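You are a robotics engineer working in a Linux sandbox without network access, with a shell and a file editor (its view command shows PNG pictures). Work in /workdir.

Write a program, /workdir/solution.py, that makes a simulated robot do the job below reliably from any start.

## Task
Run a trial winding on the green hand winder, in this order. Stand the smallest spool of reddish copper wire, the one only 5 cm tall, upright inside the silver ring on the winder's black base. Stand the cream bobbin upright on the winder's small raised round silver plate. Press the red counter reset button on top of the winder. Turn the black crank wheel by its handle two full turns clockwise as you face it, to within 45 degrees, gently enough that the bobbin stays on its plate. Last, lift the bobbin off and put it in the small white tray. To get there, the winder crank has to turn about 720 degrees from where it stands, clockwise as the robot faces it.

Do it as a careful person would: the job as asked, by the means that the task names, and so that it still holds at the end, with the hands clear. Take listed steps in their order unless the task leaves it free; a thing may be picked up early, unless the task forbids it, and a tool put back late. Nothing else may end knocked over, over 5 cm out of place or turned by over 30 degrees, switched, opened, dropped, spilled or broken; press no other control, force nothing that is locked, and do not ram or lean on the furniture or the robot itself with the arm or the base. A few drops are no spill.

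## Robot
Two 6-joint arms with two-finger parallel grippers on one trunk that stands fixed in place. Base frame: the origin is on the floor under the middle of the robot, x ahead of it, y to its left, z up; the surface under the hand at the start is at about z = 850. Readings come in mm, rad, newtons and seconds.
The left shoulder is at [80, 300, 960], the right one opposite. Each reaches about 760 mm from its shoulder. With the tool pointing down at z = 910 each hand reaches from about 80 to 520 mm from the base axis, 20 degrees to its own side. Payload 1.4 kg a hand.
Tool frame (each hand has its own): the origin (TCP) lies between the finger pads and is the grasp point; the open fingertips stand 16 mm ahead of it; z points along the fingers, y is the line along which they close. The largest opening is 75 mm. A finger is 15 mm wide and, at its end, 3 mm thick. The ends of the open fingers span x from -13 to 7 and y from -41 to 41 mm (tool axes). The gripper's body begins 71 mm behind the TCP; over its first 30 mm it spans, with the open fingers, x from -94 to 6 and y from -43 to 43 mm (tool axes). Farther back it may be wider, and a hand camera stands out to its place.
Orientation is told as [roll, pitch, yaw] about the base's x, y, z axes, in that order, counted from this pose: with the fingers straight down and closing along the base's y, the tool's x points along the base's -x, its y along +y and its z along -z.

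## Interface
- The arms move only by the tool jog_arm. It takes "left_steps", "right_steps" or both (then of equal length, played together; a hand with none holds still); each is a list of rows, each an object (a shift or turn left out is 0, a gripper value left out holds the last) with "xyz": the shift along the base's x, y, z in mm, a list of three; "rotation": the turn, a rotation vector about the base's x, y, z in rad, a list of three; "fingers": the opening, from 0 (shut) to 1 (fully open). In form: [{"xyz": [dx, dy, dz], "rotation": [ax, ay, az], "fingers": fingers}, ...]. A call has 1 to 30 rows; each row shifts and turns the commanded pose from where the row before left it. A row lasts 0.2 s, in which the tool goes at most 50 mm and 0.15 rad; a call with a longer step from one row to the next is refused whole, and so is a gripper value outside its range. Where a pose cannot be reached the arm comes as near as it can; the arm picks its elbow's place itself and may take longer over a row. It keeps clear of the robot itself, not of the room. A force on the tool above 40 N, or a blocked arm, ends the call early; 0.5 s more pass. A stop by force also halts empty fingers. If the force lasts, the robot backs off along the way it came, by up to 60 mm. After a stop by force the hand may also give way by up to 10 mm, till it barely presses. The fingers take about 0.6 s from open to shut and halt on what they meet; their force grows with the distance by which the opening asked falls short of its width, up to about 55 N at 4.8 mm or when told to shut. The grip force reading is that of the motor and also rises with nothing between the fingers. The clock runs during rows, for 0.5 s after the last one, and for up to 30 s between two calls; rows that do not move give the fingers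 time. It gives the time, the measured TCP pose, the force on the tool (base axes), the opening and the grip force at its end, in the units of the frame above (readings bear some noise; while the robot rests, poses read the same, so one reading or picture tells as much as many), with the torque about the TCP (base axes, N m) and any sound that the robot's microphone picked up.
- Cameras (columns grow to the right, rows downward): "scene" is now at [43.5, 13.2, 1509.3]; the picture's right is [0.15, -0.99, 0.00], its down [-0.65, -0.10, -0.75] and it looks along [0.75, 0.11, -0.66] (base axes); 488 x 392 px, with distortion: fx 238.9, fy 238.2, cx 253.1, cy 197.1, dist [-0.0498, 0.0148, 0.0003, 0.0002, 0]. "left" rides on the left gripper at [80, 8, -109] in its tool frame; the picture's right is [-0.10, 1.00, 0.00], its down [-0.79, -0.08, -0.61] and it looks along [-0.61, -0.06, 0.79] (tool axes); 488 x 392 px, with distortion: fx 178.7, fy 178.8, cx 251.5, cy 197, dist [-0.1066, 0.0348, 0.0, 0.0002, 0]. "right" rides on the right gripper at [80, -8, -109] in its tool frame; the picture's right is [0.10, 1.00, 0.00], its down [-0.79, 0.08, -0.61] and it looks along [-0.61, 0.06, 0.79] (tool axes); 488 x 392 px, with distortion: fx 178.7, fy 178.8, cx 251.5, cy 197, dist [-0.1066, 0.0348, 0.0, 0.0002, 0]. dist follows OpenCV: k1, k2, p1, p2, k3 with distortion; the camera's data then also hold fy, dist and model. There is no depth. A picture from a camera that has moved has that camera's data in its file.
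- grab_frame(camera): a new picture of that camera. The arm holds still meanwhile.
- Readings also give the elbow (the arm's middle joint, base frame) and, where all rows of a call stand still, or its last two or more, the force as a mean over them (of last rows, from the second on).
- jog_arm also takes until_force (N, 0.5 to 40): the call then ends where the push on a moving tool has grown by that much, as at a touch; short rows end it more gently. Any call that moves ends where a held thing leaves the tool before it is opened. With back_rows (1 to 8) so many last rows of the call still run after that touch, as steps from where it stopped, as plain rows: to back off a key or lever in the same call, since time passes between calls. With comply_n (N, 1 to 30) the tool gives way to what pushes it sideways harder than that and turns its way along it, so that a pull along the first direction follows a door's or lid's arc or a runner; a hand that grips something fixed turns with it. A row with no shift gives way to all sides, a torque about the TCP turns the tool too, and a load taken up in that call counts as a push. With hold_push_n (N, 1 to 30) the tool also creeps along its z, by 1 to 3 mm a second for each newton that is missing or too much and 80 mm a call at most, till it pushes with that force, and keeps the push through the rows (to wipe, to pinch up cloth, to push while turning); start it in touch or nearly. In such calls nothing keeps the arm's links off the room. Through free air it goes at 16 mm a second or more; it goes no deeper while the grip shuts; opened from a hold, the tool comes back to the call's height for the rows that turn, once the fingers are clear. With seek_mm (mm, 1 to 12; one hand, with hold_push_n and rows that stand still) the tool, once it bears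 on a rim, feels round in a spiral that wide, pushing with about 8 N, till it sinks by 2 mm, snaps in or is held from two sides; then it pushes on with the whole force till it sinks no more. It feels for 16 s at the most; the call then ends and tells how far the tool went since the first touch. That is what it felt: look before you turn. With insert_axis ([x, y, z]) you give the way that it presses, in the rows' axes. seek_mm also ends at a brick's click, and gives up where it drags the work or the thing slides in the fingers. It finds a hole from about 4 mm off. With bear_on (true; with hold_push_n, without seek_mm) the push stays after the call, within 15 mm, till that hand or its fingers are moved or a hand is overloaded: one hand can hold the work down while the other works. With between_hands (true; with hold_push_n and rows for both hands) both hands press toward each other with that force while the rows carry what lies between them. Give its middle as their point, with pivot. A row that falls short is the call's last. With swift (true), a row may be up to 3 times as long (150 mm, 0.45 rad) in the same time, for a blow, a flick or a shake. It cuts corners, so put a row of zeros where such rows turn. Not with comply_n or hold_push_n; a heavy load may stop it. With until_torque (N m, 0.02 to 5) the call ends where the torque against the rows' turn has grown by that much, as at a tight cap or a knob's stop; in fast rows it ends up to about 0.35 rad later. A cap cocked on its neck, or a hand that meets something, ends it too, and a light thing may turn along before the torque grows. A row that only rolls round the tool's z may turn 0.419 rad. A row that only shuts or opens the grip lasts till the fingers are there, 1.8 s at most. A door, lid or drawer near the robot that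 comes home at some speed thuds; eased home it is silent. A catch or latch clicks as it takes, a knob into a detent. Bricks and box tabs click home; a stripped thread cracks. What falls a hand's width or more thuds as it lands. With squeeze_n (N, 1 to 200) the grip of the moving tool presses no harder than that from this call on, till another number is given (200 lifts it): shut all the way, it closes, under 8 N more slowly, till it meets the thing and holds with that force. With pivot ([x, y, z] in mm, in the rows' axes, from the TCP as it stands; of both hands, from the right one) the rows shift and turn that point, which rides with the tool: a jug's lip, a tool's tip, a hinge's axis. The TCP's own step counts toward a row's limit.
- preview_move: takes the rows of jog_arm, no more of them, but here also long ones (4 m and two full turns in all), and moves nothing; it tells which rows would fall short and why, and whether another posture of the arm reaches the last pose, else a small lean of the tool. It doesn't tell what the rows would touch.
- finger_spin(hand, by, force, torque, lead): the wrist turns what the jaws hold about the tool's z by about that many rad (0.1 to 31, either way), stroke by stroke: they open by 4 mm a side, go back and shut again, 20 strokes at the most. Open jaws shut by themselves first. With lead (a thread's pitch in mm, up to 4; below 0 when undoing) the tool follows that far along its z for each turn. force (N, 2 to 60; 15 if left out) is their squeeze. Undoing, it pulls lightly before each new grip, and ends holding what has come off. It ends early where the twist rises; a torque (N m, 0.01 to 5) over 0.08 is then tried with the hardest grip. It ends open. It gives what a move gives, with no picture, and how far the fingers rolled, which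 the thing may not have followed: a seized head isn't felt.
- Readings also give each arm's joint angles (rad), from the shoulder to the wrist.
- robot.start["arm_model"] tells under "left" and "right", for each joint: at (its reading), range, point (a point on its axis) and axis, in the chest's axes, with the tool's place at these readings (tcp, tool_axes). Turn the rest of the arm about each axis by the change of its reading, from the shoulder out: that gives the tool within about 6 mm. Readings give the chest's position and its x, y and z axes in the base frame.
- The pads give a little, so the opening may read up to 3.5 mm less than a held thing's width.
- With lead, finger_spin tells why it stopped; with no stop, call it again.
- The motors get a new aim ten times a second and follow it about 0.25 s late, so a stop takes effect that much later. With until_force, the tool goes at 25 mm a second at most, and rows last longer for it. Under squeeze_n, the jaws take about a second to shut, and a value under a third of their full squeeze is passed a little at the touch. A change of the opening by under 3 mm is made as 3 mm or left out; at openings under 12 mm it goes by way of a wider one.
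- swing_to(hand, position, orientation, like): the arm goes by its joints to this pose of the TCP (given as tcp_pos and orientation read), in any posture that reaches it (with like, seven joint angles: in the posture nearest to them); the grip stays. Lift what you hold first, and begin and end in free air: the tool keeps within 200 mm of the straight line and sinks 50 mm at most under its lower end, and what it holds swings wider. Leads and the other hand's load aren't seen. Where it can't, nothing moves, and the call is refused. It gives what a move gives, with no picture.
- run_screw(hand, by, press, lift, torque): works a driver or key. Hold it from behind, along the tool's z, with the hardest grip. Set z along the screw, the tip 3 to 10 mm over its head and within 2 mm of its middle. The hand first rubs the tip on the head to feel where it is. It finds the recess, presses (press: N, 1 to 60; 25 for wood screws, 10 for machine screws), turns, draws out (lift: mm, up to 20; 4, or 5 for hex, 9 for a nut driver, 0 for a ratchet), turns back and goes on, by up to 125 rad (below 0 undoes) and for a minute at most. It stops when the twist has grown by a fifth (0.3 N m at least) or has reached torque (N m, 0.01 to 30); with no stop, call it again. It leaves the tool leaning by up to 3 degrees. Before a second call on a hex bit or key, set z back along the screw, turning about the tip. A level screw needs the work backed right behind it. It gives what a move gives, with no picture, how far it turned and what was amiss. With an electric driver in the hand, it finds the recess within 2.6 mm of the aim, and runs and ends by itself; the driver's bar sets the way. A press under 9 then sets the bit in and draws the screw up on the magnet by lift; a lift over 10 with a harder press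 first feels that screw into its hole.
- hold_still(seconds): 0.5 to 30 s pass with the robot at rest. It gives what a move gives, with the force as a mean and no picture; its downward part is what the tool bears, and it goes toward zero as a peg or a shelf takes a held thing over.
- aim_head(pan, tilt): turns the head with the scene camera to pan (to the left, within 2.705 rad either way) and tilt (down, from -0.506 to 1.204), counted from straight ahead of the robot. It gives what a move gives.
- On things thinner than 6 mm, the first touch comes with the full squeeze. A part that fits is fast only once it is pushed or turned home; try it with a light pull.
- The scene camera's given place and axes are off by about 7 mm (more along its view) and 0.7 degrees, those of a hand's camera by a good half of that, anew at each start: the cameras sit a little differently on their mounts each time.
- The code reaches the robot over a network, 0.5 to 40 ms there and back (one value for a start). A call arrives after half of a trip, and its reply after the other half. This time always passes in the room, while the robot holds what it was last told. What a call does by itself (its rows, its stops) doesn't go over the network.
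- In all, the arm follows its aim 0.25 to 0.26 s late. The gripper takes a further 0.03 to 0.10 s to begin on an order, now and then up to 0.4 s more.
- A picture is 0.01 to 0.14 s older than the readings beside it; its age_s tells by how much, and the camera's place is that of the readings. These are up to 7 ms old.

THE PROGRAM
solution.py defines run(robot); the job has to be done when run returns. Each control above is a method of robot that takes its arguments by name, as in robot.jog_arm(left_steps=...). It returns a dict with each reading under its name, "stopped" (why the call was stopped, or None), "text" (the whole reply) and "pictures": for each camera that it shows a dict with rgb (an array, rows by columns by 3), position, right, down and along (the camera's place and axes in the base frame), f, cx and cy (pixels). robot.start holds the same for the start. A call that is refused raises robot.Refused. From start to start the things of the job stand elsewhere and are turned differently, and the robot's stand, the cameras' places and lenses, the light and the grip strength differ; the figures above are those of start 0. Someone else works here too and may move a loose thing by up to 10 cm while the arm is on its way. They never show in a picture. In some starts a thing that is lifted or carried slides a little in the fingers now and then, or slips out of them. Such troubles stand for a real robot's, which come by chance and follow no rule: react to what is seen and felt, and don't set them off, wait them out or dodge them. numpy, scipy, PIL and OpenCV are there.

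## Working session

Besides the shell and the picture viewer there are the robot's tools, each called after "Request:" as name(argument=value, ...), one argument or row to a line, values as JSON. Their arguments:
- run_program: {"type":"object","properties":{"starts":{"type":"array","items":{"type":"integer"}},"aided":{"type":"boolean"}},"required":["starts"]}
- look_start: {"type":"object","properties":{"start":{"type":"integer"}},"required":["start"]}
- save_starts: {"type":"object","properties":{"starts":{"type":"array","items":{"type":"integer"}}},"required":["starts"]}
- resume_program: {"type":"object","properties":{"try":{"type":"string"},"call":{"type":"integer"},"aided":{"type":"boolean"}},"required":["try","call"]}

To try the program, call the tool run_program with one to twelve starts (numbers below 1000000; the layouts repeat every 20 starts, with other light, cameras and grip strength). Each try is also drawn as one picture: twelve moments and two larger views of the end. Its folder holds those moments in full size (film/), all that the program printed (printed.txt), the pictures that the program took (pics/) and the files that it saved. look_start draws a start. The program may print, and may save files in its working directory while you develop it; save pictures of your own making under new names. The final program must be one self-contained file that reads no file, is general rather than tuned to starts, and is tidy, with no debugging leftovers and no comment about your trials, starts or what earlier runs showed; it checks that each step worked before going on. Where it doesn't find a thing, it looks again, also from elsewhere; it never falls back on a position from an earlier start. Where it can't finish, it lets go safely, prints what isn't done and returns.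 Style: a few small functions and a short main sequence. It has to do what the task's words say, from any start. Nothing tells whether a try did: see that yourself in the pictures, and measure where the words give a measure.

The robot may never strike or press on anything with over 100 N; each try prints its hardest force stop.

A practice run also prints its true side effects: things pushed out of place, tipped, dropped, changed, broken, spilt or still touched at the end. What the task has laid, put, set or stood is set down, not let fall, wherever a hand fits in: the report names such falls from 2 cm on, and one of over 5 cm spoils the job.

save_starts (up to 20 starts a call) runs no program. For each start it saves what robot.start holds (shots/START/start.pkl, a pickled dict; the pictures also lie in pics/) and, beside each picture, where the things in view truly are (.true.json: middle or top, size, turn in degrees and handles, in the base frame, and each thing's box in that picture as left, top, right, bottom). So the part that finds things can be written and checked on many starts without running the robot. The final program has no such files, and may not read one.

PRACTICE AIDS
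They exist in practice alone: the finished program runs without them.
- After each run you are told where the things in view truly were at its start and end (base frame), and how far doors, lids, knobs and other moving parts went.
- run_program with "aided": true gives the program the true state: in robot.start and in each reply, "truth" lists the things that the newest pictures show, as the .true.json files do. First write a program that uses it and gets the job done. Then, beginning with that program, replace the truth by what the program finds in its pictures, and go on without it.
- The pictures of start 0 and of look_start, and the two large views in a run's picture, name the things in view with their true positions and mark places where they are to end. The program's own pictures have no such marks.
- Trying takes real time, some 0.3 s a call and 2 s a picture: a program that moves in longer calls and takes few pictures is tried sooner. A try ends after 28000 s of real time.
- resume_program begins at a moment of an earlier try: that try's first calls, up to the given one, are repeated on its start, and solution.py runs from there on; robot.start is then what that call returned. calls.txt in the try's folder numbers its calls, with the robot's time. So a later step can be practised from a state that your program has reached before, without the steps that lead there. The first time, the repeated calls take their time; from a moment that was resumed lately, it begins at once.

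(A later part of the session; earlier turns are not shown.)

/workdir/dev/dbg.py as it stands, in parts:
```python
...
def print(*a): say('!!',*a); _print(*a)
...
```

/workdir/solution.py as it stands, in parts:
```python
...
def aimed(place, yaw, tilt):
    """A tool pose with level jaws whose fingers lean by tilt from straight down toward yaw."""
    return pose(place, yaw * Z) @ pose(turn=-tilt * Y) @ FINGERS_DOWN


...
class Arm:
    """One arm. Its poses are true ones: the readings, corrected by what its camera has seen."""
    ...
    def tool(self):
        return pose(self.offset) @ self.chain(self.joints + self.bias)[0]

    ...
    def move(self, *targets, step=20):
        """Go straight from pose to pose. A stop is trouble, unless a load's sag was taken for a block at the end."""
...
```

```bash
cd /workdir; ls runs/055_start106/pics | grep png; python3 - <<'E'
from PIL import Image,ImageDraw
import glob
fs=[sorted(glob.glob('runs/055_start106/pics/*_right.png'))[-1]]+[glob.glob(f'runs/052_start106/pics/{n:03d}_*.png')[0] for n in (115,118,121,125,128,131,135)]
W=Image.new('RGB',(400*4,400*2))
for i,f in enumerate(fs):
    im=Image.open(f).convert('RGB').rotate(180)
    if i: im=im.crop((196,140,276,220)).resize((400,400),Image.BICUBIC)
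    else: im=im.resize((400,321))
    ImageDraw.Draw(im).text((4,4),f.split('/')[-1],fill=(255,0,255)); W.paste(im,(400*(i%4),400*(i//4)))
W.save('dev/a.png')
E
cat runs/04[0-6]_start81/solution.py 2>/dev/null | head -30; ls -d runs/*start81*
```

```text
138_right.png
"""Run a trial winding on the green hand winder.

Things are found by fitting the outlines of simple solid models to the pictures. The head camera
gives the layout; a hand's own camera guides each grasp and set-down, because the arms' readings
are a few degrees off. Lengths are in mm, poses are 4 x 4 matrices in the base frame.
"""
import itertools

import cv2
import numpy as np
from scipy.ndimage import gaussian_filter1d, map_coordinates
from scipy.spatial import ConvexHull
from scipy.spatial.transform import Rotation

X, Y, Z = np.eye(3)
BENCH = 850.0


# ---------------------------------------------------------------- poses

def pose(place=(0, 0, 0), turn=(0, 0, 0)):
    """The pose with this place and this rotation vector (degrees)."""
    result = np.eye(4)
    result[:3, :3] = Rotation.from_rotvec(np.radians(np.asarray(turn, float))).as_matrix()
    result[:3, 3] = place
    return result


def apply(frame, points):
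    return np.asarray(points, float) @ frame[:3, :3].T + frame[:3, 3]
runs/037_start81
runs/038_start81
runs/039_start81
runs/040_start81
```

View /workdir/dev/a.png

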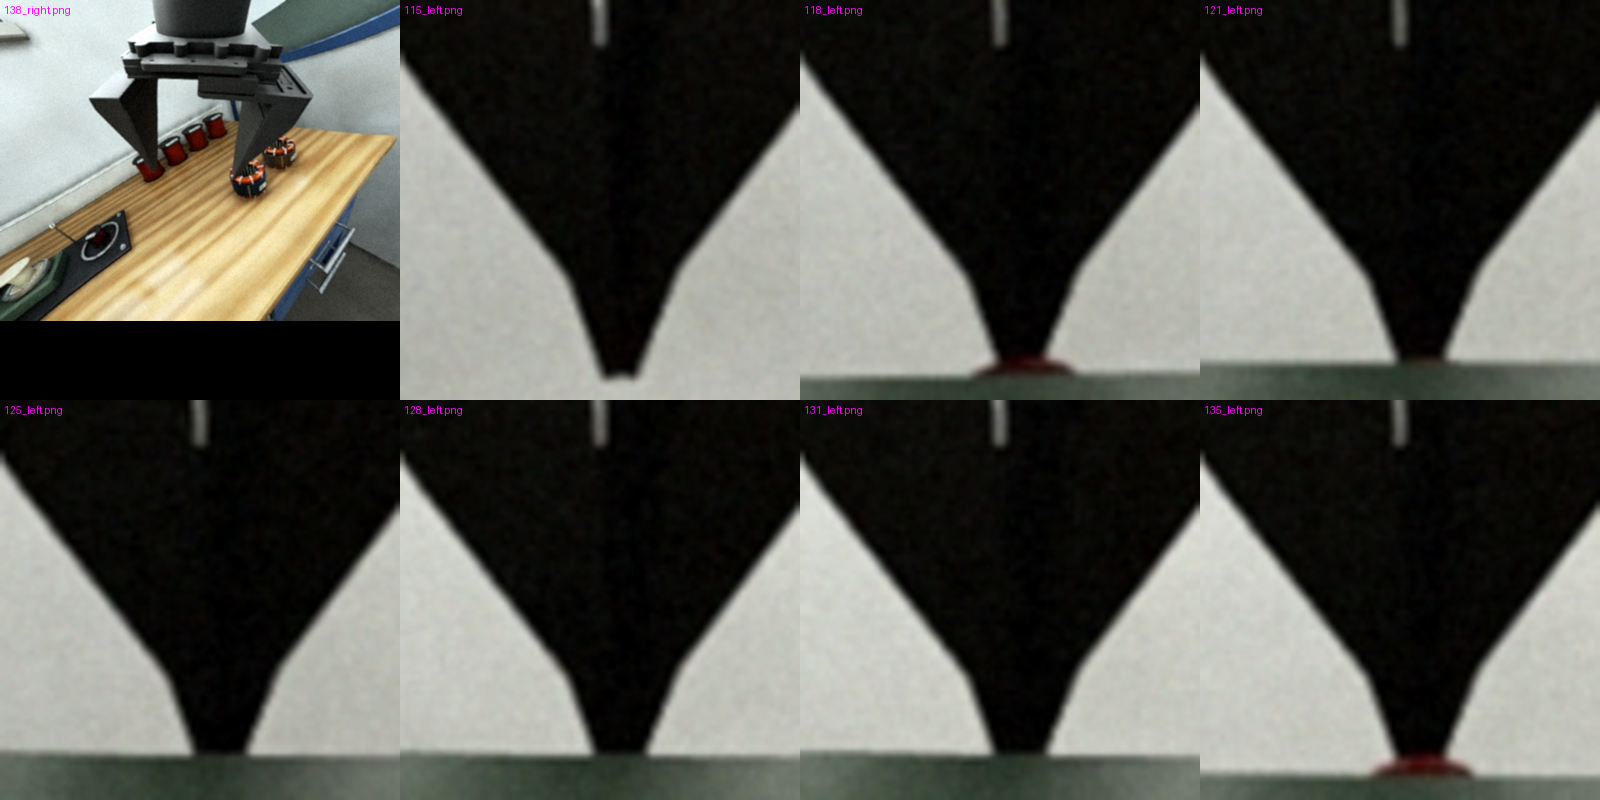

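```bash
cd /workdir; for r in 038 039 040; do echo == $r; wc -l runs/${r}_start81/solution.py; tail -12 runs/${r}_start81/solution.py | cut -c1-200; tail -3 runs/${r}_start81/printed.txt | cut -c1-300; done; tail -6 runs/055_start106/calls.txt
```

```text
== 038
14 runs/038_start81/solution.py
    print(tag, [(t['name'], t.get('now')) for t in rep.get('truth') or [] if 'button' in t['name']], rep.get('heard'), rep.get('right_force'), rep.get('right_tcp_pos'))
def run(robot):
    show('start', robot.start)
    show('right', robot.grab_frame(camera='right'))
    robot.aim_head(pan=0.05, tilt=0.6)
    show('scene', robot.grab_frame(camera='scene'))
    # bring the left camera round to see the button from the side
    rows=[{"xyz":[5,-5,5],"rotation":[0,0,-0.05]}]*30
    robot.jog_arm(left_steps=rows)
    robot.jog_arm(left_steps=[{"xyz":[2,-2,0],"rotation":[-0.012,-0.01,0]}]*30)
    show('left', robot.grab_frame(camera='left'))
    show('end', robot.hold_still(seconds=0.5))
scene [] None None None
left [] None None None
end [] None [-3.2, -2.1, 4.9] [647.0, -10.7, 1049.2]
== 039
1479 runs/039_start81/solution.py
    persist(cell, let_go, 3)
    if not finished:
        print("Not done:", "; ".join(text for step, text in STEPS.items() if step not in cell.done) or "the last check")
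def run(robot):
    import pickle
    if 'arm_model' not in robot.start:
        robot.start['arm_model']=pickle.load(open('/workdir/shots/1/start.pkl','rb'))['arm_model']
    arm=Arm(robot,'left')
    for place,yaw,tilt in (((520,200,1230),-50,50),((600,130,1200),-62,60),((610,110,1180),-65,70)):
        arm.move(pose(60*Z)@arm.tool, aimed(place,yaw,tilt))
        rep=robot.grab_frame(camera='left')
        print(place,[(t['name'],t.get('now')) for t in rep.get('truth') or [] if 'button' in t['name']])
  File "solution.py", line 668, in follow
    raise Trouble(f"the {self.side} hand can't reach {target[:3, 3].round()}")
<run_path>.Trouble: the left hand can't reach [ 478.  263. 1197.]
== 040
1476 runs/040_start81/solution.py
def run(robot):
    cell = Cell(robot)
    finished = persist(cell, work, ATTEMPTS)
    persist(cell, let_go, 3)
    if not finished:
        print("Not done:", "; ".join(text for step, text in STEPS.items() if step not in cell.done) or "the last check")
def run(robot):
    arm=Arm(robot,'left')
    for place,yaw,tilt in (((450,300,1130),-20,60),((560,150,1160),-40,75),((600,110,1170),-45,70)):
        arm.move(aimed(place,yaw,tilt))
        rep=robot.grab_frame(camera='left')
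        print(place,[(t['name'],t.get('now')) for t in rep.get('truth') or [] if 'button' in t['name']])
(450, 300, 1130) []
(560, 150, 1160) [('counter reset button', 3.5)]
(600, 110, 1170) [('counter reset button', 3.5)]
111 166.3 s grab_frame
112 168.5 s jog_arm
113 170.4 s jog_arm
114 172.1 s jog_arm
115 173.1 s hold_still
116 173.1 s grab_frame
```

```bash
cd /workdir; cat dev/clean_052.py - > solution.py <<'E'
def run(robot):
    arm=Arm(robot,'right')
    for place,yaw,tilt in (((450,-300,1130),20,60),((560,-60,1160),40,75),((600,-20,1170),45,70)):
        try: arm.move(aimed(place,yaw,tilt))
        except Trouble as t: print(t)
        rep=robot.grab_frame(camera='right')
        print(arm.tool[:3,3].round(),[(t['name'],t.get('now')) for t in rep.get('truth') or [] if 'button' in t['name']])
E
```

```text
(no output)
```

Request:
resume_program(
  try="052_start106",
  call=110,
  aided=true,
)

```text
start 106: the program ran to its end; ended at 177 s after 6 calls; force stops 0; side effects: winder reset is still touched; picture: runs/056_start106/film.png
truly, at the start (base frame, mm): copper wire spool middle [538.0, -212.0, 875.0], turned -108.0 degrees; spool stand top [690.0, -185.0, 862.0], turned -90.0 degrees; coil bobbin middle [419.0, 84.0, 872.0], turned 72.0 degrees; winder plate top [680.0, -20.0, 912.0], turned -90.0 degrees; winder crank middle [572.0, 144.0, 945.0], turned to 0.0 degrees (shut 0.0, open 360.0); counting tray middle [374.0, -62.0, 867.0], turned 110.0 degrees; winding card middle [460.0, 460.0, 850.0], its own corners [[350.0, 526.0, 850.0], [360.0, 379.0, 850.0], [570.0, 394.0, 850.0], [560.0, 541.0, 850.0]], 100% lying open; damp stator middle [500.0, -649.0, 886.0], turned -90.0 degrees; winding spindle middle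 [680.0, -20.0, 908.0], turned to 0.0 degrees (shut 0.0, open 360.0); bobbins drawer middle [499.0, -700.0, 708.0], slid to 0.0 (shut 0.0, open 390.0)
truly, at the end (base frame, mm): copper wire spool middle [692.0, -184.0, 887.0], turned -108.0 degrees; spool stand top [690.0, -185.0, 862.0], turned -90.0 degrees; coil bobbin middle [678.0, -21.0, 934.0], turned 98.0 degrees; winder plate top [680.0, -20.0, 912.0], turned -90.0 degrees; counter reset button middle [650.0, 95.0, 1044.0], slid to 3.5 (shut 0.0, open 4.0); winder crank middle [572.0, 144.0, 945.0], turned to 0.0 degrees (shut 0.0, open 360.0); counting tray middle [374.0, -62.0, 867.0], turned 110.0 degrees; winding spindle middle [680.0, -20.0, 908.0], turned to 0.1 degrees (shut 0.0, open 360.0)
truly, parts that move: winder crank turns from 0 (shut) to 360 (open) degrees: 0 at the start, 0 to 0 on the way, 0 at the end; winding spindle turns from 0 (shut) to 360 (open) degrees: 0 at the start, 0 to 0.1 on the way, 0.1 at the end; bobbins drawer slides from 0 (shut) to 390 (open) mm: 0 at the start, 0 to 0 on the way, 0 at the end; counter reset button slides from 0 (shut) to 4 (open) mm: 3.5 at the start, 3.5 to 3.5 on the way, 3.5 at the end
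[ 450. -300. 1128.] []
[ 559.  -59. 1161.] [('counter reset button', 3.5)]
[ 596.  -22. 1170.] [('counter reset button', 3.5)]
```

```bash
cd /workdir; cp dev/clean_052.py solution.py; cmp solution.py runs/052_start110/solution.py && echo restored
```

```text
restored
```

```bash
cd /workdir; python3 - <<'E'
from PIL import Image,ImageDraw
import glob
S=[93,95,97,100,101,104,106,107,108,109,110]
print(sorted(glob.glob('runs/052_start93/film/*')))
W=Image.new('RGB',(440*4,330*3))
for i,s in enumerate(S):
    f=sorted(glob.glob(f'runs/052_start{s}/film/*.png'))[-1]
    im=Image.open(f).convert('RGB'); w,h=im.size
    im=im.crop((int(.1*w),int(.17*h),int(.9*w),int(.87*h))).resize((440,330),Image.BICUBIC)
    ImageDraw.Draw(im).text((4,4),f'{s} '+f.split('/')[-1],fill=(255,0,255)); W.paste(im,(440*(i%4),330*(i//4)))
W.save('dev/a.png')
E
for d in runs/052_*; do cmp -s solution.py $d/solution.py || echo "differs $d"; done; python3 -m py_compile solution.py && echo ok; grep -nE "open\(|pickle|truth|say\(|start [0-9]|trial" solution.py; tail -8 solution.py
```

```text
['runs/052_start93/film/00_0s.png', 'runs/052_start93/film/01_30s.png', 'runs/052_start93/film/02_52s.png', 'runs/052_start93/film/03_75s.png', 'runs/052_start93/film/04_97s.png', 'runs/052_start93/film/05_142s.png', 'runs/052_start93/film/06_173s.png', 'runs/052_start93/film/07_223s.png', 'runs/052_start93/film/08_287s.png', 'runs/052_start93/film/09_360s.png', 'runs/052_start93/film/10_454s.png', 'runs/052_start93/film/11_529s.png']
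ok
1:"""Run a trial winding on the green hand winder.


def run(robot):
    cell = Cell(robot)
    finished = persist(cell, work, ATTEMPTS)
    persist(cell, let_go, 3)
    if not finished:
        print("Not done:", "; ".join(text for step, text in STEPS.items() if step not in cell.done) or "the last check")
```

View /workdir/dev/a.png

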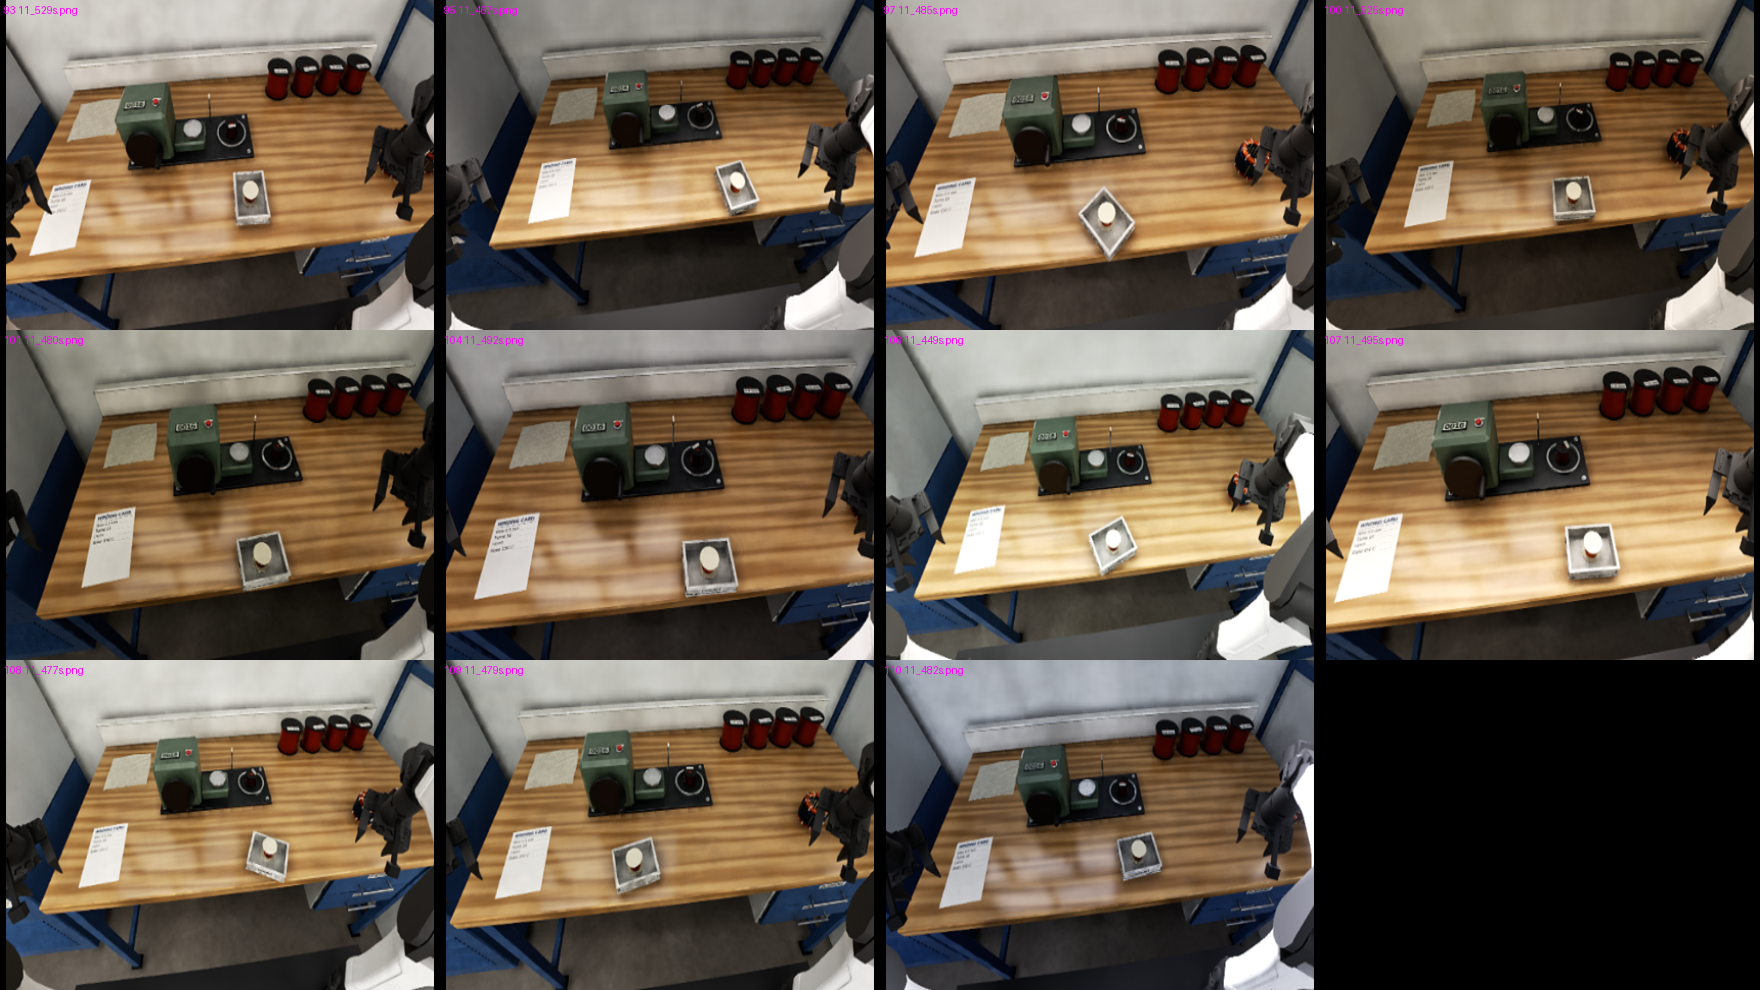

